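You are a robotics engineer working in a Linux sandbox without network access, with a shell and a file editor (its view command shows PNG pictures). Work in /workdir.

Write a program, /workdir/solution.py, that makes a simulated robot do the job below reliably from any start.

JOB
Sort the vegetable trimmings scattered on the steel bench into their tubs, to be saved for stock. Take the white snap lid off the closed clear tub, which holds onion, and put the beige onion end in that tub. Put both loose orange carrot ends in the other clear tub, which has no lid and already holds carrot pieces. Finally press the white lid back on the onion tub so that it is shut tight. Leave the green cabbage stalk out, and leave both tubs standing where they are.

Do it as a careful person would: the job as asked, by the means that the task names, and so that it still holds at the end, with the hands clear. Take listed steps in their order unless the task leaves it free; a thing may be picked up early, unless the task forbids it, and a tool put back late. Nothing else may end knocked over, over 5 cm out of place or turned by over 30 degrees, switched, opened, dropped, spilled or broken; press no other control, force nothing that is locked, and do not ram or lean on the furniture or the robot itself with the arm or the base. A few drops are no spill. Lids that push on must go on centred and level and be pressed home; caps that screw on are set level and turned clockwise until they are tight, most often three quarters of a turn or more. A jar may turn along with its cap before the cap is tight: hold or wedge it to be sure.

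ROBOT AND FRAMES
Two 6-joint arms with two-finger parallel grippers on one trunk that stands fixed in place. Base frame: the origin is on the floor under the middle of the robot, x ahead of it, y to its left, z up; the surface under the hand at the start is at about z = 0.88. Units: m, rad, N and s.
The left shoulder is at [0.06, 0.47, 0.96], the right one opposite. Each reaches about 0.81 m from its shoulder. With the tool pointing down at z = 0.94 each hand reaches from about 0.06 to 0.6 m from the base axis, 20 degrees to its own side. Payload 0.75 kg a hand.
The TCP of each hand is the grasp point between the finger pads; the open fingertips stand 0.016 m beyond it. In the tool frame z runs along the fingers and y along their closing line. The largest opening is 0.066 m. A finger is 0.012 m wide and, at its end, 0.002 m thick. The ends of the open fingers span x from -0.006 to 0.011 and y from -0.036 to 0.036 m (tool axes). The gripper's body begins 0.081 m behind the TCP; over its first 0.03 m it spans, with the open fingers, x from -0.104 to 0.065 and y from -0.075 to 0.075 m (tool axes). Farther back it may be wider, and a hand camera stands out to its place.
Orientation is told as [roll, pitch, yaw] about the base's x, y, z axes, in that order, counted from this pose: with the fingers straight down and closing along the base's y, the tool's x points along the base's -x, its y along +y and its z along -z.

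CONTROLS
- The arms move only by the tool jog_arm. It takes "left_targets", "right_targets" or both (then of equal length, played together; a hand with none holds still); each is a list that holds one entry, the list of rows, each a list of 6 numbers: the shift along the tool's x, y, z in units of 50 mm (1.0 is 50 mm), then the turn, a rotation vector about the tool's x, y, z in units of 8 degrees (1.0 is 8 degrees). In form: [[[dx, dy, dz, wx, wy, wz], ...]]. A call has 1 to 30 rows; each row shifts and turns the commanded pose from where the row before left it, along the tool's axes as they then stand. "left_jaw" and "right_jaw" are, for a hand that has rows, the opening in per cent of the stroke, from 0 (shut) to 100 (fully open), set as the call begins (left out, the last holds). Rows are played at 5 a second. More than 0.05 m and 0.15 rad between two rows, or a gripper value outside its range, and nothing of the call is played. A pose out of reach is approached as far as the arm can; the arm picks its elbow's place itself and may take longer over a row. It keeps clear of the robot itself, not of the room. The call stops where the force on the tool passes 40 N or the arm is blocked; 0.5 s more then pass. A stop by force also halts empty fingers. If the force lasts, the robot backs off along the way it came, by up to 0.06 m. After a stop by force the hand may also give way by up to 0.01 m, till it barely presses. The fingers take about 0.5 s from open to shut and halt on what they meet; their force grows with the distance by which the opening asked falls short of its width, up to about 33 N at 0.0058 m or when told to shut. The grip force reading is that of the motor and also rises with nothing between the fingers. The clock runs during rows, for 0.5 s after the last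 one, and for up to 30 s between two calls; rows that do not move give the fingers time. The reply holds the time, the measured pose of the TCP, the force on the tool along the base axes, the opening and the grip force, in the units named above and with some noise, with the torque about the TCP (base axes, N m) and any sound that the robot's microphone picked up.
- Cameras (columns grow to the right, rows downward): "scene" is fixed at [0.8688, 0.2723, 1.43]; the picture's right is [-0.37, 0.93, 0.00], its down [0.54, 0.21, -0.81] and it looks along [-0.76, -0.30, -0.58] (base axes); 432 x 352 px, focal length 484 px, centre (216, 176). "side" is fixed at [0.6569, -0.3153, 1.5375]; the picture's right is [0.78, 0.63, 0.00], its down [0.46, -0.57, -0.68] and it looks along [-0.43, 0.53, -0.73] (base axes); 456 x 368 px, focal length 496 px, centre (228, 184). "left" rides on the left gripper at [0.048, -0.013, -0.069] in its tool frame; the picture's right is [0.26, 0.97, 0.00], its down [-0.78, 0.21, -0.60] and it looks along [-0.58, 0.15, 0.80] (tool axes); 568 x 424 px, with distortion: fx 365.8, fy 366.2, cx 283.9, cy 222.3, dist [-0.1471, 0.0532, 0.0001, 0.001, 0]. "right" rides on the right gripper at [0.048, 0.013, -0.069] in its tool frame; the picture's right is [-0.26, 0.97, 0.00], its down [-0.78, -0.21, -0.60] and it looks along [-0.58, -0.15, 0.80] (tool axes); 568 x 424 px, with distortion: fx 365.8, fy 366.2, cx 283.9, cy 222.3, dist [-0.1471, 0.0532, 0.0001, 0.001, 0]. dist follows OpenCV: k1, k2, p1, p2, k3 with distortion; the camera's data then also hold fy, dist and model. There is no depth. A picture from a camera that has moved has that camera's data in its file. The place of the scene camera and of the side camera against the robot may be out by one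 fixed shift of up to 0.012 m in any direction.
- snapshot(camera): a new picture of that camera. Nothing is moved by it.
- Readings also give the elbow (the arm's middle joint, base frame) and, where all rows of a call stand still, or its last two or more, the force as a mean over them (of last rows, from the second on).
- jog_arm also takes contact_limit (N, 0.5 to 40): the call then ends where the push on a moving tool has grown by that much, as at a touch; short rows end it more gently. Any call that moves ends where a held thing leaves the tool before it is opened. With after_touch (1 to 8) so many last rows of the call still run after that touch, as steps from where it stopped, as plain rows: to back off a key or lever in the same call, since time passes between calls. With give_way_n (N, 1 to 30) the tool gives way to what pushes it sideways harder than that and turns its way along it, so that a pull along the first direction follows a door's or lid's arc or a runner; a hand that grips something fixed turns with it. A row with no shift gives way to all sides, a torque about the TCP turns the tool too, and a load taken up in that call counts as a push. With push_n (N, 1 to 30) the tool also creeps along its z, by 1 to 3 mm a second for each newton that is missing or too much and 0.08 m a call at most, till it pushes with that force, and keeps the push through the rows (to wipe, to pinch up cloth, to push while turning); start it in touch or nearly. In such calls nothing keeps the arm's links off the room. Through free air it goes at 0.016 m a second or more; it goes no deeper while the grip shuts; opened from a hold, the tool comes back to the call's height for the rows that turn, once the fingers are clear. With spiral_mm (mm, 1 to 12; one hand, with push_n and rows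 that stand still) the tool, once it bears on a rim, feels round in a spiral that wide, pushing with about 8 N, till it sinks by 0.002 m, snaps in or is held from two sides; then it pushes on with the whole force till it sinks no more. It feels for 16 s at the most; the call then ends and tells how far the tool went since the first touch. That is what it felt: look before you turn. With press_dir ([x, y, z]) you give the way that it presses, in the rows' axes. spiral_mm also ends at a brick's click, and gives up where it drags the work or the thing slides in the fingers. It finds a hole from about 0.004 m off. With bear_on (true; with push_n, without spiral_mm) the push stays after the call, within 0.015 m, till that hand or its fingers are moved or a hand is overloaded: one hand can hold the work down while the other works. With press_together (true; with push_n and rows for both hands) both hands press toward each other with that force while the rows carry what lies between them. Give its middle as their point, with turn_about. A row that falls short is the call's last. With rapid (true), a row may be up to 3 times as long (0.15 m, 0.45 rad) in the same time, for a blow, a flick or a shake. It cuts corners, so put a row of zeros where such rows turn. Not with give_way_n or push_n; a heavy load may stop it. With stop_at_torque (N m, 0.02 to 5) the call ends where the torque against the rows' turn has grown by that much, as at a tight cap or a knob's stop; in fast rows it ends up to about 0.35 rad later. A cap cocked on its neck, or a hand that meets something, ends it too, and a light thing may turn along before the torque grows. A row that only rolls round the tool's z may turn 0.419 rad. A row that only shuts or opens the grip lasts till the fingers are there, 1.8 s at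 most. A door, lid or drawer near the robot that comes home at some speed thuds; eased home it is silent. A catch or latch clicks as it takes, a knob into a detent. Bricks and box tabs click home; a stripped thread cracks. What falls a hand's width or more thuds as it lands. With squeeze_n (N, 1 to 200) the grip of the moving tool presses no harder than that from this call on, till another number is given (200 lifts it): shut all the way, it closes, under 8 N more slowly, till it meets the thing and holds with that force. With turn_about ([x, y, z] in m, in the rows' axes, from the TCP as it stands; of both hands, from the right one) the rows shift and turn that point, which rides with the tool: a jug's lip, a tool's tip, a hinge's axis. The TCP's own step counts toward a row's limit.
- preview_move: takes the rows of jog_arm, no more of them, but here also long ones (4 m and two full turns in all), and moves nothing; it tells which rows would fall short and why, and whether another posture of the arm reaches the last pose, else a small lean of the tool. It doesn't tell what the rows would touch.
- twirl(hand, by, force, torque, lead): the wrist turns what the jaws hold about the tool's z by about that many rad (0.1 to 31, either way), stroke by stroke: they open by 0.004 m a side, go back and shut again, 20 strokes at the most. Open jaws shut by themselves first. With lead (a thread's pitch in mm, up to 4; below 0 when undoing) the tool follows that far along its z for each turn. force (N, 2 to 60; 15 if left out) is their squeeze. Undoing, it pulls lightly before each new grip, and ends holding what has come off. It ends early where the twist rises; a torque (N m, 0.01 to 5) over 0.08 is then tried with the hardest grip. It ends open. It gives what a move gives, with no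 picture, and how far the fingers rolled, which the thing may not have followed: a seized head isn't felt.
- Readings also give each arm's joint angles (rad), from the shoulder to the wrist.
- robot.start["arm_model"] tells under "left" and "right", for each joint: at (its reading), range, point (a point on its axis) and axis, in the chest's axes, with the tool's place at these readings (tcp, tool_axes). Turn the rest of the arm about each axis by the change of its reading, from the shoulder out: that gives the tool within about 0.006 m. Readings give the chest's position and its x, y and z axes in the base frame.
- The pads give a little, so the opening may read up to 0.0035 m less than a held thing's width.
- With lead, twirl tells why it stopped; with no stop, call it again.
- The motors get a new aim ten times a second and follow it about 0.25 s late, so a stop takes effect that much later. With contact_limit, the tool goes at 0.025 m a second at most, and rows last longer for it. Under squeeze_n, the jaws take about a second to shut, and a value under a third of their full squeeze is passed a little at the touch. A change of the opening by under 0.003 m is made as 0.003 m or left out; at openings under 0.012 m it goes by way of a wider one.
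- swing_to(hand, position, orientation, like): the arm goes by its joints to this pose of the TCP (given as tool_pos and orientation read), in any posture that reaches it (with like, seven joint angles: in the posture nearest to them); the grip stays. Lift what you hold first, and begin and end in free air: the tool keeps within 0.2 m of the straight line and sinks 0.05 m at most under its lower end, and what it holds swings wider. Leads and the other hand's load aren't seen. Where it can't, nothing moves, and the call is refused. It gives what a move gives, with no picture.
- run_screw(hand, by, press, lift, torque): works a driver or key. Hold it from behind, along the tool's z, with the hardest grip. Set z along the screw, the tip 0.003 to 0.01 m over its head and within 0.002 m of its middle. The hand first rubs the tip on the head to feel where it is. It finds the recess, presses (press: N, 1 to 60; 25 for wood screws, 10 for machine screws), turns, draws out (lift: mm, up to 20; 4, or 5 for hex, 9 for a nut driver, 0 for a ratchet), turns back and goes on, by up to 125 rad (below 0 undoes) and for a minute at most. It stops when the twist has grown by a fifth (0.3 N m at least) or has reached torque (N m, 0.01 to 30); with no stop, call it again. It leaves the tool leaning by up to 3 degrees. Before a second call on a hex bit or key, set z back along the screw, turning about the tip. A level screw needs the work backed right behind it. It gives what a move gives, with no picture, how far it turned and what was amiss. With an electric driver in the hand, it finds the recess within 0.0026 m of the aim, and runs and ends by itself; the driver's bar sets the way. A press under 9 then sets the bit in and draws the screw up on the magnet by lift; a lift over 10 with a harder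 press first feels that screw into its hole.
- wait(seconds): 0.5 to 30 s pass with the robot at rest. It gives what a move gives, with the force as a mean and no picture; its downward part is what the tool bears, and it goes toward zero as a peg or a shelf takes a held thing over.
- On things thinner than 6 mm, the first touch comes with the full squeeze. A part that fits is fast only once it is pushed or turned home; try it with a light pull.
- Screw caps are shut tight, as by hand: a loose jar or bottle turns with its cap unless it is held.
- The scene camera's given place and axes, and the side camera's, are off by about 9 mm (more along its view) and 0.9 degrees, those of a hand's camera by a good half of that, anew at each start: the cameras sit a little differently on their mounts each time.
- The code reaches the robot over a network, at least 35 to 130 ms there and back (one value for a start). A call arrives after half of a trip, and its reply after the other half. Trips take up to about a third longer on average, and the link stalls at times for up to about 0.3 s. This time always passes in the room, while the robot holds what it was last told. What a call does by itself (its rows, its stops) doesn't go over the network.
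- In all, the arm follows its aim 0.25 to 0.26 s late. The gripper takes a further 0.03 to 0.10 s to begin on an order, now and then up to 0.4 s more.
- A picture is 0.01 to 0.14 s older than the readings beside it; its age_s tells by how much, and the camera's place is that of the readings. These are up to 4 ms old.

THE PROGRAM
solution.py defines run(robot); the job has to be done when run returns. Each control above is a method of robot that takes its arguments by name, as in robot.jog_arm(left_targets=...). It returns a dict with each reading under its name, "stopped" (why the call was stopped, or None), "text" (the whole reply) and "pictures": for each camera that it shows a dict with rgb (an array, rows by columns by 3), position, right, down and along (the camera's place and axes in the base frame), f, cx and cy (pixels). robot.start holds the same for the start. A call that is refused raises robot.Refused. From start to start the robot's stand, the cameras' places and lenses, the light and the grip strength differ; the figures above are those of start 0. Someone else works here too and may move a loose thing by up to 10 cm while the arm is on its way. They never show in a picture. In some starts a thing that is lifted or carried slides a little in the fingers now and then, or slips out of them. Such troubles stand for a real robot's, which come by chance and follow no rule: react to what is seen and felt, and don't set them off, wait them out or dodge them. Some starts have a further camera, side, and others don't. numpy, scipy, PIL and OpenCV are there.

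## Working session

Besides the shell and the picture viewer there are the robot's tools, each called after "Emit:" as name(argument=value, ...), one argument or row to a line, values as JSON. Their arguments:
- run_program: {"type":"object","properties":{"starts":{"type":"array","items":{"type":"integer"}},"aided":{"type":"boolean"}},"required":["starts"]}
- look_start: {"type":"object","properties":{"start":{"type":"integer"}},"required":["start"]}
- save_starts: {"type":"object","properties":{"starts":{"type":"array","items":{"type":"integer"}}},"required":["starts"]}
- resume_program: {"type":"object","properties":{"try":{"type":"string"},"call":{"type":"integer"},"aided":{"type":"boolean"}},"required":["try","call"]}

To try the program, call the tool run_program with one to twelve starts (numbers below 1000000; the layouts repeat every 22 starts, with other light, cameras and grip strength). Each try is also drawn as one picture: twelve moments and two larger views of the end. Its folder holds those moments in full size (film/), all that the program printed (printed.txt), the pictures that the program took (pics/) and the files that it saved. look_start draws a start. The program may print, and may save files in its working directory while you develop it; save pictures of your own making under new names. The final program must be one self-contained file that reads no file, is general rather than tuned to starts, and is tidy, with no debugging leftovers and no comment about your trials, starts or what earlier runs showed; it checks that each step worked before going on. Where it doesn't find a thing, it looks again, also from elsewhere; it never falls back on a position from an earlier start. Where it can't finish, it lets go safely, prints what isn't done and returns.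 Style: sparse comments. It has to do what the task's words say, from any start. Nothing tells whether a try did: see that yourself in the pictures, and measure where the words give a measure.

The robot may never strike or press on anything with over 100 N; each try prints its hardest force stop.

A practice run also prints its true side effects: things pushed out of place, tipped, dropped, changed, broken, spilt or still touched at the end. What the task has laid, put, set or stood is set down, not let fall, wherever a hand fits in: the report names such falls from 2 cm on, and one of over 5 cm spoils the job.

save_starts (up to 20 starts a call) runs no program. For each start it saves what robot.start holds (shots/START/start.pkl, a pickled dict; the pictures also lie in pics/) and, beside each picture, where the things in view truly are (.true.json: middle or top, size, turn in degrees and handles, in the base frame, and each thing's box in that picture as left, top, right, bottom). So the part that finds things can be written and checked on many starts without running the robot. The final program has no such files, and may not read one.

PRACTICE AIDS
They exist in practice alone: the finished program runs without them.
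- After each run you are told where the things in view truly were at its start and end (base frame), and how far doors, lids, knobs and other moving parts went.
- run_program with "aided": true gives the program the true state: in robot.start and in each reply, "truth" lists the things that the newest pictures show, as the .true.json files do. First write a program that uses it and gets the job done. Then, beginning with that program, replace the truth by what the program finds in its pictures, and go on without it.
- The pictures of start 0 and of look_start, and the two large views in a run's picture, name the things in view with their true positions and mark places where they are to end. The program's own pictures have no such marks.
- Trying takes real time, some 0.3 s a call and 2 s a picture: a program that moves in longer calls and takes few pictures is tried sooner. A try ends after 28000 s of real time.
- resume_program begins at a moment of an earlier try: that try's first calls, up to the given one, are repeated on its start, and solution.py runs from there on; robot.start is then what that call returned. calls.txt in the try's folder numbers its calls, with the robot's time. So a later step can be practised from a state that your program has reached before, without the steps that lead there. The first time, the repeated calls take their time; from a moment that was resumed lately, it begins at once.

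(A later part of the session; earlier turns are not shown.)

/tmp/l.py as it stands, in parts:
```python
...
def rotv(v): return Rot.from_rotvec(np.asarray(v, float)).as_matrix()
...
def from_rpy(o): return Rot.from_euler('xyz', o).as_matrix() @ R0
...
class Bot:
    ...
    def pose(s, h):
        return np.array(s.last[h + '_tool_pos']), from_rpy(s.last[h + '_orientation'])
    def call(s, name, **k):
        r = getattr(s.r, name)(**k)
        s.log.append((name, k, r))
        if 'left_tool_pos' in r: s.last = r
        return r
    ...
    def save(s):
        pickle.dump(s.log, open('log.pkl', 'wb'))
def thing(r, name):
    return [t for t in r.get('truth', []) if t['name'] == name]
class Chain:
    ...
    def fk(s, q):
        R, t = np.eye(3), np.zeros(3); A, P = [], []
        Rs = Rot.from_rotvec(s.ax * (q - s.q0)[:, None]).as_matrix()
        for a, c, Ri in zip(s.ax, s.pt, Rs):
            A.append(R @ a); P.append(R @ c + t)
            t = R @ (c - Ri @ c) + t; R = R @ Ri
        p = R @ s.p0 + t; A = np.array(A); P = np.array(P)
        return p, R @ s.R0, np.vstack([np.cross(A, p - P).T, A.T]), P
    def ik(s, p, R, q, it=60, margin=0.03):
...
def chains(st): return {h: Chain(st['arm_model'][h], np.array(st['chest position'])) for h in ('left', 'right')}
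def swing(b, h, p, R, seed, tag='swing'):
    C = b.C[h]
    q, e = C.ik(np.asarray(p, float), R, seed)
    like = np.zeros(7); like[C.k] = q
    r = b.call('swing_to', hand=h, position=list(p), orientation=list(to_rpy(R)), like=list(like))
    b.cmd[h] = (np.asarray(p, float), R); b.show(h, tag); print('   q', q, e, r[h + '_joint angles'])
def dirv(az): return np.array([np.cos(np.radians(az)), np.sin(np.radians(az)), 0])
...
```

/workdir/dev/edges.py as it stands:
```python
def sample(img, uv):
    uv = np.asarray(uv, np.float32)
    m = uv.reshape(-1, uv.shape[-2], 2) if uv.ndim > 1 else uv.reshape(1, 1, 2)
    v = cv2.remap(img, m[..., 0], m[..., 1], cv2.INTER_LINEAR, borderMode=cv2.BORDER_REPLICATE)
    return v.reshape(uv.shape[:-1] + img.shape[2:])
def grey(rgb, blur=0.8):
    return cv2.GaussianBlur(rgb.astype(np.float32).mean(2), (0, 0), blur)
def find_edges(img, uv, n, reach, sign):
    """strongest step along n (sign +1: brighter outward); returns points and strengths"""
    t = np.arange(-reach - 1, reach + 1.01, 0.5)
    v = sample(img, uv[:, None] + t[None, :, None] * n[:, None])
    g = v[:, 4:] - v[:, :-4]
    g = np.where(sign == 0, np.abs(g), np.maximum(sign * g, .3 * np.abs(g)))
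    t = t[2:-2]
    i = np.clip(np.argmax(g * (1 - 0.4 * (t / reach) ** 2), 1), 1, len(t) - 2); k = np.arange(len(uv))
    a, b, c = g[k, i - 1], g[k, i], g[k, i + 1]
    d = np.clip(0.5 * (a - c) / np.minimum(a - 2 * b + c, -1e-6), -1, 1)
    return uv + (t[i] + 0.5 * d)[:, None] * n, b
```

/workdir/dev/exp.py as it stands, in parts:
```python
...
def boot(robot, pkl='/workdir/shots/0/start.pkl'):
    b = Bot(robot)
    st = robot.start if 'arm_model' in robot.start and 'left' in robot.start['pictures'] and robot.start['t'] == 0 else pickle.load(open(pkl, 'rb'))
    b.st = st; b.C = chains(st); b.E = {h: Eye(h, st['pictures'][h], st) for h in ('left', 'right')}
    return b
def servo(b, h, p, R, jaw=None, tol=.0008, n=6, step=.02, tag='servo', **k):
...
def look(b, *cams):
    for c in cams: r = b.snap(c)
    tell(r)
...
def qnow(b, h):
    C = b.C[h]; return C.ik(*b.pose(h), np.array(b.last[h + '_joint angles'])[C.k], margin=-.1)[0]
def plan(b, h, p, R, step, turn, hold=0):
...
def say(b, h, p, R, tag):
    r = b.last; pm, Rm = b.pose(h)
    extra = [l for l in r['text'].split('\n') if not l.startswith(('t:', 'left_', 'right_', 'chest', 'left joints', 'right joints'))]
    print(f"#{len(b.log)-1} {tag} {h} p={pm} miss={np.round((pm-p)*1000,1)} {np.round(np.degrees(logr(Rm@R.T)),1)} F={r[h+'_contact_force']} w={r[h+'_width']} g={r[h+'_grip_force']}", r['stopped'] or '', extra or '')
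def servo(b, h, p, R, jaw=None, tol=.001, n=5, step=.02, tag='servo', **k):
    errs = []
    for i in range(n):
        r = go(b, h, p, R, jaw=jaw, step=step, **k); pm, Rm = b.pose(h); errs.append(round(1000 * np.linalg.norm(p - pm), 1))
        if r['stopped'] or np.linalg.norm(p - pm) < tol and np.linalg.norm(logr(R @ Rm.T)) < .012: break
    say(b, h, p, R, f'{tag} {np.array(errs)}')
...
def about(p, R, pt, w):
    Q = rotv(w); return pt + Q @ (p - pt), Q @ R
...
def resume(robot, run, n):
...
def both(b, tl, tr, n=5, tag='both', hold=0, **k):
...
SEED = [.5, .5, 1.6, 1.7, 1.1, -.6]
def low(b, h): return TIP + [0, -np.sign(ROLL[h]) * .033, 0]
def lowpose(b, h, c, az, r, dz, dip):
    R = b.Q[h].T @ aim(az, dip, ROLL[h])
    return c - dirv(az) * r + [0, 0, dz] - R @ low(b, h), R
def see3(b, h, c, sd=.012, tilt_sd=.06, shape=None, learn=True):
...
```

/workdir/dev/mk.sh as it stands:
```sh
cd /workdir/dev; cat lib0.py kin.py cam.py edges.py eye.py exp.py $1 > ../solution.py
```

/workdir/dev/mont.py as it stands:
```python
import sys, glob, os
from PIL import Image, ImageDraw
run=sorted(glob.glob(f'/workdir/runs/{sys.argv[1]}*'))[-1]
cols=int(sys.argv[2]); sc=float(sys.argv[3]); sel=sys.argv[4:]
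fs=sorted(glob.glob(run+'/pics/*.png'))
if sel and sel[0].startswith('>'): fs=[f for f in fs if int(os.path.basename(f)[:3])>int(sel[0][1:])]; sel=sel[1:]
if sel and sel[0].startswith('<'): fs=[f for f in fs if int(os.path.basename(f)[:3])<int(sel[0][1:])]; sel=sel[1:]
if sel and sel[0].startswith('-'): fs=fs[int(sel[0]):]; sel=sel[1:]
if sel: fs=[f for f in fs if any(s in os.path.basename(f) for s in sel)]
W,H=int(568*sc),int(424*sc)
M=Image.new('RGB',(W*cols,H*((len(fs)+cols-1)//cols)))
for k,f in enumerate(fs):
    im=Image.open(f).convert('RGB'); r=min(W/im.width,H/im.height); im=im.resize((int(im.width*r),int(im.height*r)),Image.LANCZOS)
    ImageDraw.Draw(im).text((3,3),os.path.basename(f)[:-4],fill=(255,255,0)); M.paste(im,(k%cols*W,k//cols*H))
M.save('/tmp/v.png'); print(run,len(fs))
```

View /tmp/v.png

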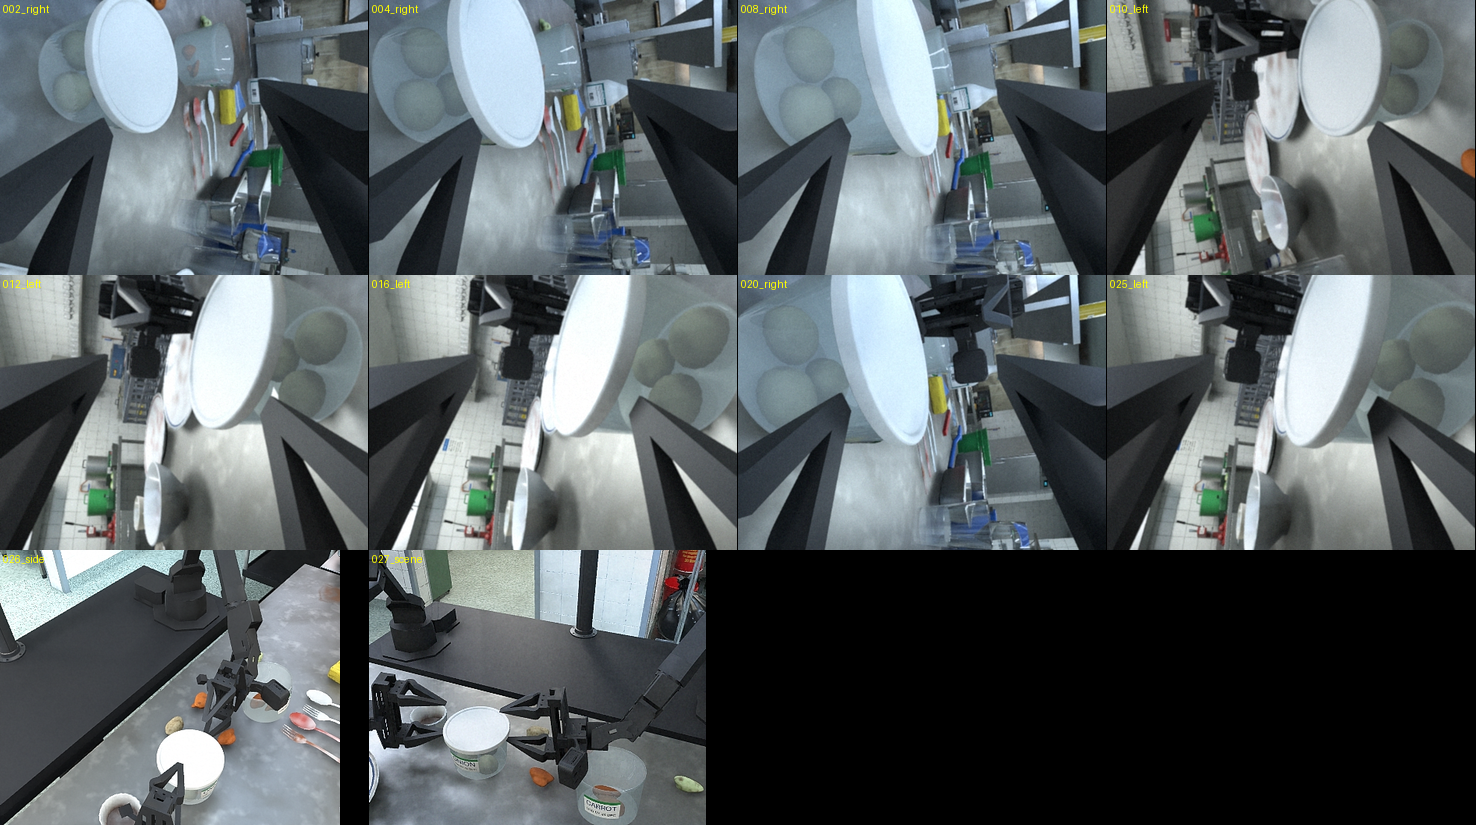

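```bash
cd /workdir/dev; cat >> exp.py <<'E'
def resume2(robot, run, n):
    b = resume(robot, run, n)
    c, b.Q, b.lag = pickle.load(open(glob.glob(f'/workdir/runs/{run}*/state.pkl')[0], 'rb'))
    return b, c
def go2(b, T, n=4, tag='go2', **k):
    a = {}; P = {}
    for h in T:
        p0, Ra = b.pose(h); p, R = T[h]
        P[h] = plan(b, h, p, R, max(np.linalg.norm(p - p0), 1e-6) / (n - .01), 9)
    m = max(len(P[h][0]) for h in T)
    for h in T: a[h + '_targets'] = [P[h][0] + [[0.] * 6] * (m - len(P[h][0]))]; b.cmd[h] = P[h][1]
    r = b.call('jog_arm', **a, **k)
    for h in T:
        say(b, h, *T[h], tag)
        if r['stopped']: b.cmd[h] = b.pose(h)
def tips(b, c):
    for h in b.C:
        p, R = b.pose(h); d = (p + R @ low(b, h) - c[h]) * 1000
        print('     ', h, 'tip', d.round(1), 'r', np.hypot(*d[:2]).round(1), 'dip', np.degrees(np.arcsin(-(b.Q[h] @ R)[2, 2])).round(1), 'F', b.last[h + '_contact_force'], 'T', b.last[h + '_ft_torque'], 'w', b.last[h + '_width'])
def note(r):
    print('      text:', r['stopped'], [l for l in r['text'].split('\n') if not l.startswith(('t:', 'left_', 'right_', 'chest', 'left joints', 'right joints'))])
E
cat > e10.py <<'E'
def run(robot):
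    b, c = resume2(robot, '012', 24)
    AZ = dict(left=-75, right=105)
    go2(b, {h: lowpose(b, h, c[h], AZ[h], .0585, 0, 8) for h in AZ}); tips(b, c)
    look(b, 'left', 'right')
    Z = [[[0.] * 6] * 12]
    r = b.call('jog_arm', left_targets=Z, right_targets=Z, press_together=True, push_n=18); note(r); tips(b, c)
    look(b, 'left', 'right')
    for i in range(4):
        a = {}
        for h in AZ:
            p, R = b.pose(h); tip = p + R @ low(b, h); rows = []
            w = b.Q[h].T @ dirv(AZ[h] + 90) * np.radians(1.5)
            P, Q = about(p, R, tip, w)
            a[h + '_targets'] = [[list(R.T @ (P - p) / .05) + list(np.degrees(R.T @ w) / 8)] * 6]
        r = b.call('jog_arm', **a, press_together=True, push_n=18); note(r); tips(b, c)
        look(b, 'left', 'right')
    look(b, 'scene')
    b.save()
E
sh mk.sh e10.py
```

```text
(no output)
```

Emit:
resume_program(
  try="012_start0",
  call=24,
  aided=true,
)

```text
start 0: the program ran to its end; ended at 29 s after 19 calls; force stops 2, the hardest at 40 N; side effects: onion tub is still touched; picture: runs/013_start0/film.png
truly, at the start (base frame, m): food tub middle [0.45, -0.02, 0.921], turned 90.0 degrees; onion end middle [0.349, 0.059, 0.89], turned 90.0 degrees; carrot end middle [0.352, 0.153, 0.889], turned 91.0 degrees; food tub middle [0.45, 0.24, 0.921], turned 90.0 degrees; carrot end middle [0.455, 0.11, 0.888], turned 91.0 degrees; food tub lid middle [0.45, -0.02, 0.961], turned 90.0 degrees; old carrot piece middle [0.437, 0.238, 0.892], turned 101.0 degrees; ramekin middle [0.41, -0.16, 0.9], turned 90.0 degrees; peeled onion half middle [0.424, -0.02, 0.895], turned 90.0 degrees; old carrot piece middle [0.469, 0.246, 0.893], turned 101.0 degrees; cabbage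 stalk middle [0.371, 0.36, 0.89], turned 90.0 degrees; peeled onion half middle [0.463, -0.043, 0.895], turned 90.0 degrees; peeled onion half middle [0.463, 0.002, 0.895], turned 90.0 degrees; table spoon middle [0.623, 0.25, 0.885], turned -179.0 degrees; fork middle [0.627, 0.205, 0.885], turned 178.0 degrees; table spoon middle [0.621, 0.34, 0.885], turned -177.0 degrees
truly, at the end (base frame, m): food tub middle [0.508, -0.039, 0.938], turned 99.0 degrees; onion end middle [0.349, 0.059, 0.89], turned 90.0 degrees; carrot end middle [0.352, 0.153, 0.889], turned 91.0 degrees; food tub middle [0.467, 0.231, 0.921], turned 90.0 degrees; carrot end middle [0.455, 0.11, 0.888], turned 91.0 degrees; food tub lid middle [0.506, -0.043, 0.979], turned 99.0 degrees; peeled onion half middle [0.524, -0.059, 0.912], turned 109.0 degrees; peeled onion half middle [0.518, -0.019, 0.914], turned 88.0 degrees; peeled onion half middle [0.485, -0.047, 0.91], turned 108.0 degrees; ramekin middle [0.41, -0.16, 0.9], turned 90.0 degrees; dinner plate middle [0.65, -0.26, 0.892], turned 90.0 degrees; old carrot piece middle [0.455, 0.229, 0.892], turned 101.0 degrees; old carrot piece middle [0.483, 0.236, 0.893], turned 86.0 degrees; fork middle [0.627, 0.205, 0.885], turned 178.0 degrees; water glass middle [0.725, 0.122, 0.938], turned 90.0 degrees; soup bowl middle [0.795, -0.035, 0.912], turned 90.0 degrees
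the force on the tool passed its limit at 40 N (the readings are from after the stop); the commanded pose is now the measured one ['stops so far: 1, the hardest at 40 N', 'stopped in row 8 (left hand): the force on the tool passed its limit at 40 N (the readings are from after the stop); the commanded pose is now the measured one']
      left tip [ 0.5 50.1  8.8] r 50.1 dip 8.1 F [1.2, -1.8, 1.2] T [0.41, 0.04, 0.21] w 0.066
      right tip [ 38.2 -59.3   6.4] r 70.5 dip 9.0 F [-2.6, -1.6, -1.0] T [-0.05, -0.02, -0.1] w 0.066
    truth [('tub', [0.47, -0.022, 0.933], 2, 93.0), ('tub lid', [0.469, -0.023, 0.974], 2, 93.0)]
      text: None ['stops so far: 1, the hardest at 40 N']
      left tip [13.9 41.4 10. ] r 43.7 dip 16.9 F [-18.2, 26.9, 0.9] T [0.26, 0.26, -0.42] w 0.066
      right tip [ 54.7 -63.2  -8.2] r 83.6 dip 19.3 F [-7.8, -22.2, -6.6] T [-0.3, -0.03, 0.47] w 0.066
    truth [('tub', [0.487, -0.023, 0.929], 10, 93.0), ('tub lid', [0.487, -0.03, 0.968], 10, 93.0)]
      text: None ['stops so far: 1, the hardest at 40 N']
      left tip [16.9 33.7 14.4] r 37.7 dip 25.4 F [-19.6, 27.8, 4.4] T [0.44, 0.36, -0.17] w 0.066
      right tip [ 61.3 -65.  -12.3] r 89.3 dip 29.1 F [-4.2, -26.0, -7.8] T [-0.35, 0.09, 0.4] w 0.066
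    truth [('tub', [0.492, -0.026, 0.931], 14, 94.0), ('tub lid', [0.494, -0.035, 0.97], 14, 94.0)]
      text: None ['heard: pop', 'stops so far: 1, the hardest at 40 N']
      left tip [18.4 28.4 10.1] r 33.8 dip 35.1 F [-21.5, 28.6, -1.6] T [0.4, 0.04, 0.31] w 0.066
      right tip [ 69.3 -67.5  -7.4] r 96.7 dip 38.2 F [-7.7, -31.1, -8.9] T [-0.27, -0.13, 0.08] w 0.066
    truth [('tub', [0.5, -0.029, 0.938], 16, 95.0), ('tub lid', [0.502, -0.041, 0.978], 15, 96.0)]
      text: stopped in row 5 (right hand): the force on the tool passed its limit at 40 N (the readings are from after the stop); the commanded pose is now the measured one ['stops so far: 2, the hardest at 40 N', 'stopped in row 5 (right hand): the force on the tool passed its limit at 40 N (the readings are from after the stop); the commanded pose is now the measured one']
      left tip [17.7 25.1 -0.6] r 30.7 dip 40.3 F [14.7, -9.3, 4.0] T [0.3, 0.23, -0.26] w 0.066
      right tip [ 77.6 -72.5   6.4] r 106.2 dip 42.3 F [14.0, 5.1, 4.3] T [-0.33, 0.21, 0.29] w 0.066
    truth [('tub', [0.508, -0.039, 0.938], 5, 99.0), ('tub lid', [0.506, -0.043, 0.979], 5, 99.0)]
    truth [('tub', [0.508, -0.039, 0.938], 5, 99.0), ('tub lid', [0.506, -0.043, 0.979], 5, 99.0)]
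```

```bash
cd /workdir/dev; cat ../runs/013*/printed.txt | cut -c1-360; python3 mont.py 013 4 0.65 -13
```

```text
#25 go2 left p=[0.4585 0.0598 1.0008] miss=[ 0.8  1.2 -5.5] [0.5 1.  0.5] F=[-1.8, 2.1, -11.5] w=0.066 g=0.1  
#25 go2 right p=[ 0.4779 -0.0822  0.9951] miss=[ 0.1  1.4 -2.7] [ 0.  -0.1  0. ] F=[-1.0, -2.3, -9.7] w=0.066 g=0.0  
      left tip [-14.8  58.   -5.5] r 59.9 dip 8.7 F [-1.8, 2.1, -11.5] T [-0.36, 0.0, -0.18] w 0.066
      right tip [ 15.3 -55.1  -2.7] r 57.2 dip 8.0 F [-1.0, -2.3, -9.7] T [0.28, 0.1, 0.32] w 0.066
    truth [('tub', [0.45, -0.018, 0.922], 1, 89.0), ('tub lid', [0.45, -0.017, 0.962], 1, 89.0)]
      text: stopped in row 8 (left hand): the force on the tool passed its limit at 40 N (the readings are from after the stop); the commanded pose is now the measured one ['stops so far: 1, the hardest at 40 N', 'stopped in row 8 (left hand): the force on the tool passed its limit at 40 N (the readings are from after the stop); the commanded pose is now the
      left tip [ 0.5 50.1  8.8] r 50.1 dip 8.1 F [1.2, -1.8, 1.2] T [0.41, 0.04, 0.21] w 0.066
      right tip [ 38.2 -59.3   6.4] r 70.5 dip 9.0 F [-2.6, -1.6, -1.0] T [-0.05, -0.02, -0.1] w 0.066
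    truth [('tub', [0.47, -0.022, 0.933], 2, 93.0), ('tub lid', [0.469, -0.023, 0.974], 2, 93.0)]
      text: None ['stops so far: 1, the hardest at 40 N']
      left tip [13.9 41.4 10. ] r 43.7 dip 16.9 F [-18.2, 26.9, 0.9] T [0.26, 0.26, -0.42] w 0.066
      right tip [ 54.7 -63.2  -8.2] r 83.6 dip 19.3 F [-7.8, -22.2, -6.6] T [-0.3, -0.03, 0.47] w 0.066
    truth [('tub', [0.487, -0.023, 0.929], 10, 93.0), ('tub lid', [0.487, -0.03, 0.968], 10, 93.0)]
      text: None ['stops so far: 1, the hardest at 40 N']
      left tip [16.9 33.7 14.4] r 37.7 dip 25.4 F [-19.6, 27.8, 4.4] T [0.44, 0.36, -0.17] w 0.066
      right tip [ 61.3 -65.  -12.3] r 89.3 dip 29.1 F [-4.2, -26.0, -7.8] T [-0.35, 0.09, 0.4] w 0.066
    truth [('tub', [0.492, -0.026, 0.931], 14, 94.0), ('tub lid', [0.494, -0.035, 0.97], 14, 94.0)]
      text: None ['heard: pop', 'stops so far: 1, the hardest at 40 N']
      left tip [18.4 28.4 10.1] r 33.8 dip 35.1 F [-21.5, 28.6, -1.6] T [0.4, 0.04, 0.31] w 0.066
      right tip [ 69.3 -67.5  -7.4] r 96.7 dip 38.2 F [-7.7, -31.1, -8.9] T [-0.27, -0.13, 0.08] w 0.066
    truth [('tub', [0.5, -0.029, 0.938], 16, 95.0), ('tub lid', [0.502, -0.041, 0.978], 15, 96.0)]
      text: stopped in row 5 (right hand): the force on the tool passed its limit at 40 N (the readings are from after the stop); the commanded pose is now the measured one ['stops so far: 2, the hardest at 40 N', 'stopped in row 5 (right hand): the force on the tool passed its limit at 40 N (the readings are from after the stop); the commanded pose is now t
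      left tip [17.7 25.1 -0.6] r 30.7 dip 40.3 F [14.7, -9.3, 4.0] T [0.3, 0.23, -0.26] w 0.066
      right tip [ 77.6 -72.5   6.4] r 106.2 dip 42.3 F [14.0, 5.1, 4.3] T [-0.33, 0.21, 0.29] w 0.066
    truth [('tub', [0.508, -0.039, 0.938], 5, 99.0), ('tub lid', [0.506, -0.043, 0.979], 5, 99.0)]
    truth [('tub', [0.508, -0.039, 0.938], 5, 99.0), ('tub lid', [0.506, -0.043, 0.979], 5, 99.0)]
/workdir/runs/013_start0 13
```

View /tmp/v.png

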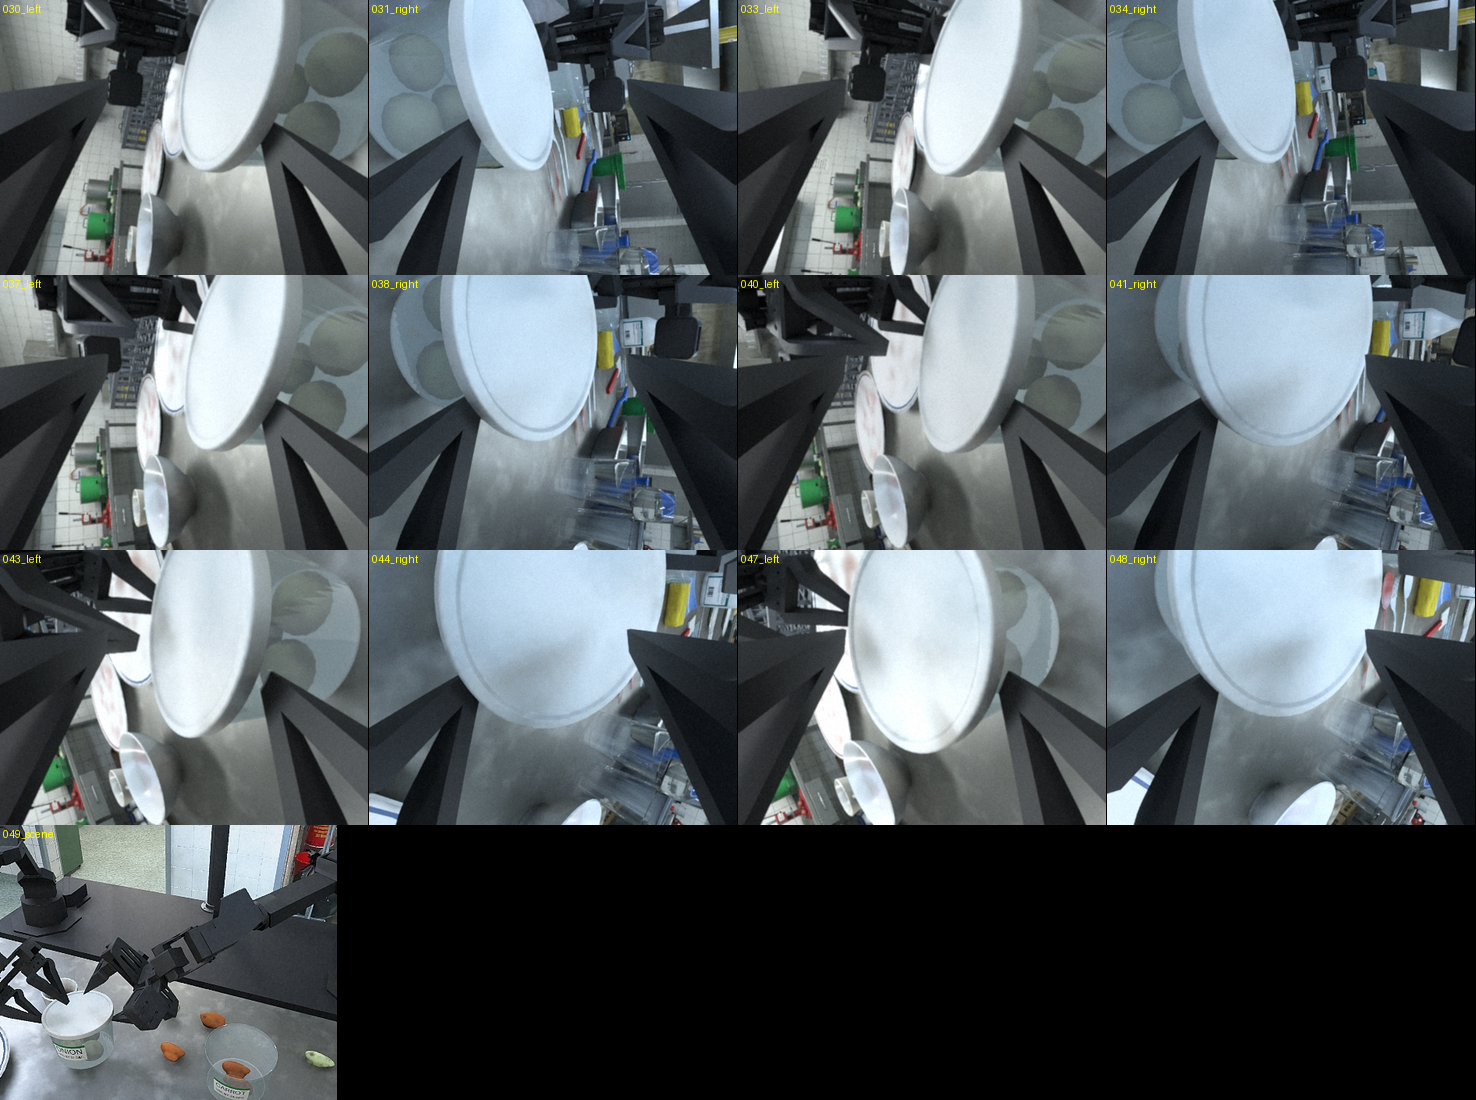

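```bash
cd /workdir/dev; cat lib0.py kin.py cam.py edges.py eye.py exp.py > /tmp/l.py; cat > /tmp/t3.py <<'E'
exec(open('/tmp/l.py').read())
import sys
D={'left':[],'right':[]}
for run in sys.argv[1:]:
    try: L=pickle.load(open(glob.glob(f'/workdir/runs/{run}*/log.pkl')[0],'rb'))
    except Exception as e: print(run,e); continue
    st=L[0][2]
    if 'arm_model' not in st: continue
    C=chains(st); cmd={h:(np.array(st[h+'_tool_pos']),from_rpy(st[h+'_orientation'])) for h in C}
    for name,k,r in L[1:]:
        for h in C:
            if name=='swing_to' and k['hand']==h: cmd[h]=np.array(k['position']),from_rpy(k['orientation'])
            elif name=='jog_arm' and h+'_targets' in k:
                p,R=cmd[h]
                for row in k[h+'_targets'][0]:
                    p=p+R@np.array(row[:3])*.05; R=R@rotv(np.radians(np.array(row[3:])*8))
                cmd[h]=(p,R)
                pm,Rm=np.array(r[h+'_tool_pos']),from_rpy(r[h+'_orientation'])
                if r['stopped']: cmd[h]=(pm,Rm); continue
                q=C[h].ik(pm,Rm,np.array(r[h+'_joint angles'])[C[h].k],margin=-.1)[0]
                qc=C[h].ik(p,R,q,margin=-.1)[0]
                J=C[h].fk(q)[2]
                F=np.array(r[h+'_contact_force']); T=np.array(r[h+'_ft_torque'])
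                P=C[h].fk(q)[3]
                Jw=np.cross(J[3:].T,P[4]-P).T
                D[h].append((q-qc,J[:3].T@F,J[3:].T@T,Jw.T@F))
for h in D:
    d=np.array(D[h]); print(h,len(d))
    for j in range(6):
      s=''
      for nm,y in (('F',d[:,1,j]),('T',d[:,2,j]),('Fw',d[:,3,j])):
        p=np.polyfit(d[:,0,j],y,1); s+=f'{nm} k={p[0]:7.1f} b={p[1]:5.2f} c={np.corrcoef(d[:,0,j],y)[0,1]:5.2f} | '
      print(j,s)
E
python3 /tmp/t3.py 005 006 007 008 010 012 2>&1 | grep -v Warn
```

```text
  c /= stddev[:, None]
  c /= stddev[None, :]
left 24
0 F k=   -1.2 b= 0.34 c=-0.00 | T k=   -9.0 b= 0.04 c=-0.14 | Fw k=   78.3 b=-0.05 c= 0.49 | 
1 F k=  143.7 b=-0.72 c= 0.65 | T k=    1.7 b= 0.08 c= 0.13 | Fw k=  158.1 b=-1.13 c= 0.95 | 
2 F k=  344.1 b=-1.54 c= 0.88 | T k=   -8.4 b= 0.12 c=-0.41 | Fw k=  175.2 b=-1.07 c= 0.89 | 
3 F k=  -27.4 b= 0.01 c=-0.40 | T k=    7.0 b=-0.02 c= 0.36 | Fw k=   -0.0 b=-0.00 c=-0.36 | 
4 F k=  -41.3 b= 0.73 c=-0.09 | T k=   40.2 b= 0.11 c= 0.73 | Fw k=    0.0 b= 0.00 c=  nan | 
5 F k=   -0.0 b=-0.00 c=-0.10 | T k=    0.6 b=-0.02 c= 0.06 | Fw k=   -0.0 b= 0.00 c=-0.25 | 
right 73
0 F k=   94.3 b=-0.22 c= 0.37 | T k=    1.4 b=-0.04 c= 0.05 | Fw k=   53.8 b= 0.01 c= 0.63 | 
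1 F k=  214.5 b=-3.31 c= 0.97 | T k=  -11.9 b= 0.22 c=-0.48 | Fw k=  139.9 b=-2.09 c= 0.97 | 
2 F k=  200.4 b=-0.97 c= 0.64 | T k=    2.8 b=-0.01 c= 0.04 | Fw k=  198.7 b=-1.01 c= 0.91 | 
3 F k=  -15.5 b= 0.19 c=-0.18 | T k=    6.5 b= 0.00 c= 0.40 | Fw k=    0.0 b=-0.00 c= 0.04 | 
4 F k=   19.8 b=-0.08 c= 0.07 | T k=   24.3 b=-0.05 c= 0.31 | Fw k=    0.0 b= 0.00 c=  nan | 
5 F k=    0.0 b=-0.00 c= 0.35 | T k=    6.5 b=-0.01 c= 0.52 | Fw k=   -0.0 b= 0.00 c=-0.42 | 
```

```bash
cd /workdir/dev; cat > e9.py <<'E'
def run(robot):
    b = boot(robot); b.Q = {k: np.eye(3) for k in b.C}
    c0 = np.array(thing(robot.start, 'food tub lid')[0]['centre'])
    AZ = dict(left=-80, right=100); c = {}; D = 14
    for h in ('right', 'left'):
        swing(b, h, *lowpose(b, h, c0, AZ[h], .11, .06, 20), SEED)
        c[h] = see3(b, h, c0, .015, .08)
        servo(b, h, *lowpose(b, h, c[h], AZ[h], .085, .015, D), n=1)
        c[h] = see3(b, h, c[h], .005, .03)
        servo(b, h, *lowpose(b, h, c[h], AZ[h], .072, -.010, D), n=2)
        c[h] = see3(b, h, c[h], .003, .015)
    for h in ('right', 'left'):
        servo(b, h, *lowpose(b, h, c[h], AZ[h], .0585, -.010, D), n=3, step=.005)
    for i in range(2): go2(b, {h: lowpose(b, h, c[h], AZ[h], .0585, .001, D) for h in AZ})
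    tips(b, c)
    for h in AZ: see3(b, h, c[h] + [0, 0, .005], .003, .03, learn=False)
    pickle.dump((c, b.Q, b.lag), open('state.pkl', 'wb'))
    print('CALL', len(b.log) - 1)
    K = np.array([100, 215, 215, 60, 60, 30.]); base = dict(b.cmd)
    def cmdq(h): return b.C[h].ik(*b.cmd[h], qnow(b, h), margin=-.1)[0]
    q0 = {h: qnow(b, h) for h in AZ}; qb = {h: cmdq(h) for h in AZ}
    for H in (5, 10, 15, 20, 25, 15, 5):
        T = {}
        for h in AZ:
            p, R, J, _ = b.C[h].fk(q0[h]); F = dirv(AZ[h]) * H
            T[h] = b.C[h].fk(qb[h] + J.T @ np.r_[F, np.cross(R @ low(b, h), F)] / K)[:2]
        both(b, T['left'], T['right'], n=3, hold=2, tag=f'H{H}'); tips(b, c)
        for h in AZ: print('      ', h, 'moved', ((qnow(b, h) - q0[h]) * 1000).round(1), 'cmd-q', ((cmdq(h) - qnow(b, h)) * 1000).round(1))
    look(b, 'scene')
    b.save()
E
sh mk.sh e9.py
```

```text
(no output)
```

Emit:
run_program(
  starts=[0],
  aided=true,
)

```text
start 0: the program ran to its end; ended at 31 s after 32 calls; force stops 0; side effects: onion tub is still touched; picture: runs/014_start0/film.png
truly, at the start (base frame, m): food tub middle [0.45, -0.02, 0.921], turned 90.0 degrees; onion end middle [0.349, 0.059, 0.89], turned 90.0 degrees; carrot end middle [0.352, 0.153, 0.889], turned 91.0 degrees; food tub middle [0.45, 0.24, 0.921], turned 90.0 degrees; carrot end middle [0.455, 0.11, 0.888], turned 91.0 degrees; food tub lid middle [0.45, -0.02, 0.961], turned 90.0 degrees; old carrot piece middle [0.437, 0.238, 0.892], turned 101.0 degrees; ramekin middle [0.41, -0.16, 0.9], turned 90.0 degrees; peeled onion half middle [0.424, -0.02, 0.895], turned 90.0 degrees; old carrot piece middle [0.469, 0.246, 0.893], turned 101.0 degrees; cabbage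 stalk middle [0.371, 0.36, 0.89], turned 90.0 degrees; peeled onion half middle [0.463, -0.043, 0.895], turned 90.0 degrees; peeled onion half middle [0.463, 0.002, 0.895], turned 90.0 degrees; table spoon middle [0.623, 0.25, 0.885], turned -179.0 degrees; fork middle [0.627, 0.205, 0.885], turned 178.0 degrees; table spoon middle [0.621, 0.34, 0.885], turned -177.0 degrees
truly, at the end (base frame, m): food tub middle [0.448, -0.022, 0.927], turned 91.0 degrees; onion end middle [0.349, 0.059, 0.89], turned 90.0 degrees; carrot end middle [0.352, 0.153, 0.889], turned 91.0 degrees; food tub middle [0.45, 0.24, 0.921], turned 90.0 degrees; carrot end middle [0.455, 0.11, 0.888], turned 91.0 degrees; food tub lid middle [0.447, -0.021, 0.968], turned 91.0 degrees; peeled onion half middle [0.461, -0.044, 0.902], turned 91.0 degrees; peeled onion half middle [0.461, 0.0, 0.901], turned 91.0 degrees; peeled onion half middle [0.422, -0.023, 0.901], turned 91.0 degrees; ramekin middle [0.41, -0.16, 0.9], turned 90.0 degrees; old carrot piece middle [0.437, 0.238, 0.892], turned 101.0 degrees; old carrot piece middle [0.469, 0.246, 0.893], turned 101.0 degrees; fork middle [0.627, 0.205, 0.885], turned 178.0 degrees; dinner plate middle [0.65, -0.26, 0.892], turned 90.0 degrees; table spoon middle [0.623, 0.25, 0.885], turned -179.0 degrees; water glass middle [0.725, 0.122, 0.938], turned 90.0 degrees
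t the tool's z of: [3.316, -2.618]", 'heard: pop']
      left tip [-17.3  53.2  -2. ] r 55.9 dip 14.3 F [2.8, 26.3, -6.3] T [1.18, 0.02, 0.05] w 0.066
      right tip [  7.3 -56.4   1.9] r 56.8 dip 13.9 F [15.1, -31.5, -4.5] T [-1.18, -0.17, 0.39] w 0.066
       left moved [11.6 -6.   3.9 -0.6  5.5 -1. ] cmd-q [ 67.4 -39.9 -23.9  30.1   9.5  -1.1]
       right moved [ 4.8 -6.8  0.4  2.3  3.8  1. ] cmd-q [110.  -41.4  -7.8  42.7   8.3  -8.7]
#30 H15 t=29.7 left p=[0.4546 0.0477 1.0054] err=[ 13.6  14.9 -32.5] rot=[3.  2.3 1.5] F=[5.9, 14.5, -6.8] T=[0.7, 0.07, -0.34] w=0.066 g=0.2 stop=None ["left joints allow a turn about the tool's z of: [2.443, -3.491]", "right joints allow a turn about the tool's z of: [3.316, -2.618]"]
#30 H15 t=29.7 right p=[ 0.4696 -0.0818  1.0005] err=[ 25.4 -26.2 -28.7] rot=[-2.7  2.1 -3.2] F=[13.8, -19.9, -5.9] T=[-0.54, 0.14, 0.55] w=0.066 g=0.4 stop=None ["left joints allow a turn about the tool's z of: [2.443, -3.491]", "right joints allow a turn about the tool's z of: [3.316, -2.618]"]
      left tip [-17.6  53.5  -2.5] r 56.3 dip 14.6 F [5.9, 14.5, -6.8] T [0.7, 0.07, -0.34] w 0.066
      right tip [  7.4 -56.6   2.5] r 57.1 dip 13.9 F [13.8, -19.9, -5.9] T [-0.54, 0.14, 0.55] w 0.066
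       left moved [11.  -6.   2.7 -7.8  5.5  3.9] cmd-q [ 36.4 -40.2 -15.5  28.3   4.3  -6.1]
       right moved [ 4.2 -8.3  0.7  1.9  4.2  1. ] cmd-q [ 63.6 -40.   -5.8  30.6   3.2  -9. ]
#31 H5 t=31.3 left p=[0.4583 0.0505 1.0064] err=[  4.6   4.5 -27.1] rot=[2.  2.  0.3] F=[7.1, -0.5, -6.0] T=[0.16, 0.06, 0.08] w=0.066 g=0.0 stop=None ["left joints allow a turn about the tool's z of: [2.443, -3.491]", "right joints allow a turn about the tool's z of: [3.316, -2.618]"]
#31 H5 t=31.3 right p=[ 0.4704 -0.0823  1.0008] err=[  7.4  -7.6 -25.1] rot=[-1.9  2.1 -0.7] F=[11.3, -1.7, -3.5] T=[-0.36, -0.11, 0.11] w=0.066 g=0.1 stop=None ["left joints allow a turn about the tool's z of: [2.443, -3.491]", "right joints allow a turn about the tool's z of: [3.316, -2.618]"]
      left tip [-13.7  56.1  -1.5] r 57.8 dip 14.3 F [7.1, -0.5, -6.0] T [0.16, 0.06, 0.08] w 0.066
      right tip [  8.4 -57.1   2.8] r 57.7 dip 13.9 F [11.3, -1.7, -3.5] T [-0.36, -0.11, 0.11] w 0.066
       left moved [ 3.6 -6.2  2.1 -2.4  5.3 -1.6] cmd-q [ 12.2 -40.2  -7.7  13.9  -0.6  -0.8]
       right moved [ 3.  -9.1  1.1  2.6  2.3 -4.4] cmd-q [ 18.  -39.2  -3.8  17.3   0.5  -3.7]
    truth [('tub', [0.448, -0.022, 0.927], 2, 91.0), ('tub lid', [0.447, -0.021, 0.968], 2, 91.0)]
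```

```bash
cd /workdir/dev; cat ../runs/014*/printed.txt | grep -v '^#.* H[0-9]' | cut -c1-220
```

```text
#1 swing t=2.3 right p=[ 0.4717 -0.1313  1.0537] err=[-1.2  0.2 -3.8] rot=[-0.5  0.2  0.6] F=[4.4, 0.2, 6.6] T=[-0.11, 0.1, 0.41] w=0.066 g=0.1 stop=None 
   q [ 0.3323  0.4419  1.3985  1.2674  1.336  -0.2063] 3.8412126394897516e-09 [0.333, 0.449, 0.0, 1.395, 1.257, 1.344, -0.204]
    right lid [ 0.4579 -0.0158  0.9627] Q [-0.8 -0.5  0. ] tilt [0.8 0.5] tip r=112.5 ang=-85 dz=54.5 90 0.93
    truth [('tub', [0.45, -0.02, 0.921], 0, 90.0), ('tub lid', [0.45, -0.02, 0.961], 0, 90.0)]
#3 servo [2.2] right p=[ 0.4787 -0.1068  1.0117] miss=[ 1.2  0.1 -1.8] [-0.7 -0.3 -0.3] F=[5.4, 1.3, 4.6] w=0.066 g=0.1  
    right lid [ 0.4577 -0.0173  0.9625] Q [-0.4 -0.8 -0. ] tilt [-0.4  0.3] tip r=83.5 ang=-79 dz=13.2 76 0.89
    truth [('tub', [0.45, -0.02, 0.921], 0, 90.0), ('tub lid', [0.45, -0.02, 0.961], 0, 90.0)]
#6 servo [1.9 6.6] right p=[ 0.4743 -0.0954  0.9817] miss=[-0.9 -0.1 -6.5] [-0.6  0.4  0.1] F=[-18.4, -7.3, 1.6] w=0.066 g=0.1  
    right lid [ 0.4572 -0.0181  0.9622] Q [-0.2 -0.8 -0. ] tilt [-0.2  0. ] tip r=70.8 ang=-81 dz=-16.9 62 0.78
    truth [('tub', [0.45, -0.02, 0.921], 0, 90.0), ('tub lid', [0.45, -0.02, 0.961], 0, 90.0)]
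#8 swing t=8.2 left p=[0.4313 0.0916 1.0564] err=[-2.1 -1.  -1.1] rot=[ 0.4  0.1 -0.7] F=[2.9, -1.0, 7.2] T=[0.0, 0.08, -0.44] w=0.066 g=0.0 stop=None 
   q [ 0.5138  0.191   1.7825  1.4597  0.8193 -0.2331] 5.4951230060628515e-06 [0.517, 0.194, 0.0, 1.778, 1.445, 0.826, -0.225]
    left lid [ 0.4633 -0.0178  0.9706] Q [ 3.6 -5.   0. ] tilt [-3.6  5. ] tip r=111.0 ang=108 dz=48.8 77 0.76
    truth [('tub', [0.45, -0.02, 0.921], 0, 90.0), ('tub lid', [0.45, -0.02, 0.961], 0, 90.0)]
#10 servo [1.2] left p=[0.4532 0.0772 1.02  ] miss=[-0.3  1.1 -0.6] [ 0.5 -0.4  0.2] F=[-14.9, 6.2, 2.1] w=0.066 g=0.0  
    left lid [ 0.4664 -0.0162  0.9728] Q [ 3.9 -4.7 -0. ] tilt [-0.3 -0.2] tip r=85.3 ang=102 dz=12.1 61 0.7
    truth [('tub', [0.45, -0.02, 0.921], 0, 90.0), ('tub lid', [0.45, -0.02, 0.961], 0, 90.0)]
#13 servo [1.3 3.3] left p=[0.4603 0.0654 0.995 ] miss=[ 1.6  0.4 -2.8] [ 0.2 -0.3  0. ] F=[-15.6, 8.0, 3.3] w=0.066 g=0.1  
    left lid [ 0.4669 -0.0157  0.9729] Q [ 3.7 -4.9 -0. ] tilt [0.2 0.2] tip r=72.0 ang=99 dz=-13.2 47 0.6
    truth [('tub', [0.45, -0.02, 0.921], 0, 90.0), ('tub lid', [0.45, -0.02, 0.961], 0, 90.0)]
#17 servo [1.8 1.9 1.9] right p=[ 0.4735 -0.0819  0.9893] miss=[1.2 0.8 1.3] [ 0.1  0.1 -0.2] F=[14.3, 5.8, -5.0] w=0.066 g=0.0  
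#20 servo [2.1 4.3 0.9] left p=[0.4622 0.0524 0.9985] miss=[0.6 0.2 0.6] [-0.2 -0.1 -0.1] F=[-4.6, 2.1, -7.4] w=0.066 g=0.0  
#21 go2 left p=[0.4618 0.0518 1.0033] miss=[ 0.2 -0.4 -5.6] [ 0.2  0.6 -0.1] F=[-0.3, 1.4, -10.0] w=0.066 g=0.0  
#21 go2 right p=[ 0.4723 -0.0825  0.9941] miss=[-0.   0.2 -4.9] [-0.5  0.2  0.1] F=[-2.4, 0.6, -9.1] w=0.066 g=0.1  
#22 go2 left p=[0.4615 0.0518 1.0035] miss=[-0.1 -0.4 -5.4] [ 0.4  0.5 -0.1] F=[12.6, -6.5, -6.2] w=0.066 g=0.0  
#22 go2 right p=[ 0.4723 -0.0834  0.9957] miss=[-0.  -0.7 -3.3] [-0.2  0.2  0.2] F=[1.3, 2.8, -5.3] w=0.066 g=0.0  
      left tip [-10.6  57.5  -4.4] r 58.5 dip 14.5 F [12.6, -6.5, -6.2] T [0.01, -0.05, -0.06] w 0.066
      right tip [ 10.  -58.4  -2.3] r 59.3 dip 14.1 F [1.3, 2.8, -5.3] T [-0.29, -0.17, -0.35] w 0.066
    left lid [ 0.4652 -0.0167  0.9732] Q [ 3.7 -4.9 -0. ] tilt [-0.8 -0.6] tip r=59.2 ang=99 dz=-4.7 36 0.55
    truth [('tub', [0.45, -0.021, 0.922], 1, 90.0), ('tub lid', [0.45, -0.02, 0.963], 1, 90.0)]
    right lid [ 0.4568 -0.0186  0.9645] Q [-0.2 -0.8 -0. ] tilt [-0.6 -0.6] tip r=58.3 ang=-80 dz=-4.6 64 0.9
    truth [('tub', [0.45, -0.021, 0.923], 1, 90.0), ('tub lid', [0.45, -0.02, 0.963], 1, 90.0)]
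CALL 24
      left tip [-11.4  56.5  -3.3] r 57.6 dip 14.2 F [17.2, -5.5, -5.9] T [0.42, -0.02, 0.0] w 0.066
      right tip [  9.1 -57.3  -1. ] r 58.0 dip 14.1 F [18.3, 2.0, -4.5] T [-0.33, -0.1, -0.02] w 0.066
       left moved [ 2.5 -1.7  1.6  5.5  0.5 -8.2] cmd-q [ 13.3 -44.7  -7.2   6.    4.1   5.8]
       right moved [ 2.6 -2.  -0.4  0.6 -0.3  0.3] cmd-q [ 18.3 -46.2  -2.3  19.3   3.1  -8.5]
      left tip [-12.7  56.4  -3.1] r 57.8 dip 14.3 F [3.3, 10.2, -6.1] T [0.49, 0.0, 0.02] w 0.066
      right tip [  8.  -56.3  -0.4] r 56.9 dip 14.1 F [11.4, -10.4, -5.6] T [-0.61, -0.12, 0.13] w 0.066
       left moved [ 2.6 -2.4  2.1  2.5  4.   0.1] cmd-q [ 29.  -43.9 -11.3  13.5   3.2  -2.4]
       right moved [ 5.3 -4.2  1.3  1.1 -1.7  1. ] cmd-q [ 39.1 -44.1  -5.2  25.    6.8  -9. ]
      left tip [-13.8  56.3  -3.2] r 57.9 dip 14.4 F [1.0, 18.0, -6.6] T [0.54, 0.11, -0.12] w 0.066
      right tip [  6.4 -55.5   0.5] r 55.9 dip 13.9 F [7.1, -17.3, -5.6] T [-0.92, -0.22, -0.27] w 0.066
       left moved [ 3.8 -4.3  3.5 -2.   3.4  4.2] cmd-q [ 43.6 -41.8 -16.3  22.5   6.4  -6.5]
       right moved [ 7.1 -5.1  1.7  2.3  3.  -0.9] cmd-q [ 60.7 -43.2  -6.7  30.1   4.5  -7.1]
      left tip [-14.3  55.7  -2.1] r 57.5 dip 14.4 F [2.0, 23.3, -6.1] T [1.04, 0.04, 0.06] w 0.066
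      right tip [  6.4 -55.7   1.8] r 56.0 dip 13.9 F [9.1, -24.5, -5.9] T [-0.83, -0.17, -0.36] w 0.066
       left moved [ 5.1 -5.8  2.3 -3.6  3.8  1.9] cmd-q [ 58.1 -40.3 -18.8  28.6   8.6  -4.1]
       right moved [ 6.6 -6.6  0.3  1.9  4.8  0.7] cmd-q [ 84.7 -41.7  -6.6  36.8   4.9  -8.5]
      left tip [-17.3  53.2  -2. ] r 55.9 dip 14.3 F [2.8, 26.3, -6.3] T [1.18, 0.02, 0.05] w 0.066
      right tip [  7.3 -56.4   1.9] r 56.8 dip 13.9 F [15.1, -31.5, -4.5] T [-1.18, -0.17, 0.39] w 0.066
       left moved [11.6 -6.   3.9 -0.6  5.5 -1. ] cmd-q [ 67.4 -39.9 -23.9  30.1   9.5  -1.1]
       right moved [ 4.8 -6.8  0.4  2.3  3.8  1. ] cmd-q [110.  -41.4  -7.8  42.7   8.3  -8.7]
      left tip [-17.6  53.5  -2.5] r 56.3 dip 14.6 F [5.9, 14.5, -6.8] T [0.7, 0.07, -0.34] w 0.066
      right tip [  7.4 -56.6   2.5] r 57.1 dip 13.9 F [13.8, -19.9, -5.9] T [-0.54, 0.14, 0.55] w 0.066
       left moved [11.  -6.   2.7 -7.8  5.5  3.9] cmd-q [ 36.4 -40.2 -15.5  28.3   4.3  -6.1]
       right moved [ 4.2 -8.3  0.7  1.9  4.2  1. ] cmd-q [ 63.6 -40.   -5.8  30.6   3.2  -9. ]
      left tip [-13.7  56.1  -1.5] r 57.8 dip 14.3 F [7.1, -0.5, -6.0] T [0.16, 0.06, 0.08] w 0.066
      right tip [  8.4 -57.1   2.8] r 57.7 dip 13.9 F [11.3, -1.7, -3.5] T [-0.36, -0.11, 0.11] w 0.066
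       left moved [ 3.6 -6.2  2.1 -2.4  5.3 -1.6] cmd-q [ 12.2 -40.2  -7.7  13.9  -0.6  -0.8]
       right moved [ 3.  -9.1  1.1  2.6  2.3 -4.4] cmd-q [ 18.  -39.2  -3.8  17.3   0.5  -3.7]
    truth [('tub', [0.448, -0.022, 0.927], 2, 91.0), ('tub lid', [0.447, -0.021, 0.968], 2, 91.0)]
```

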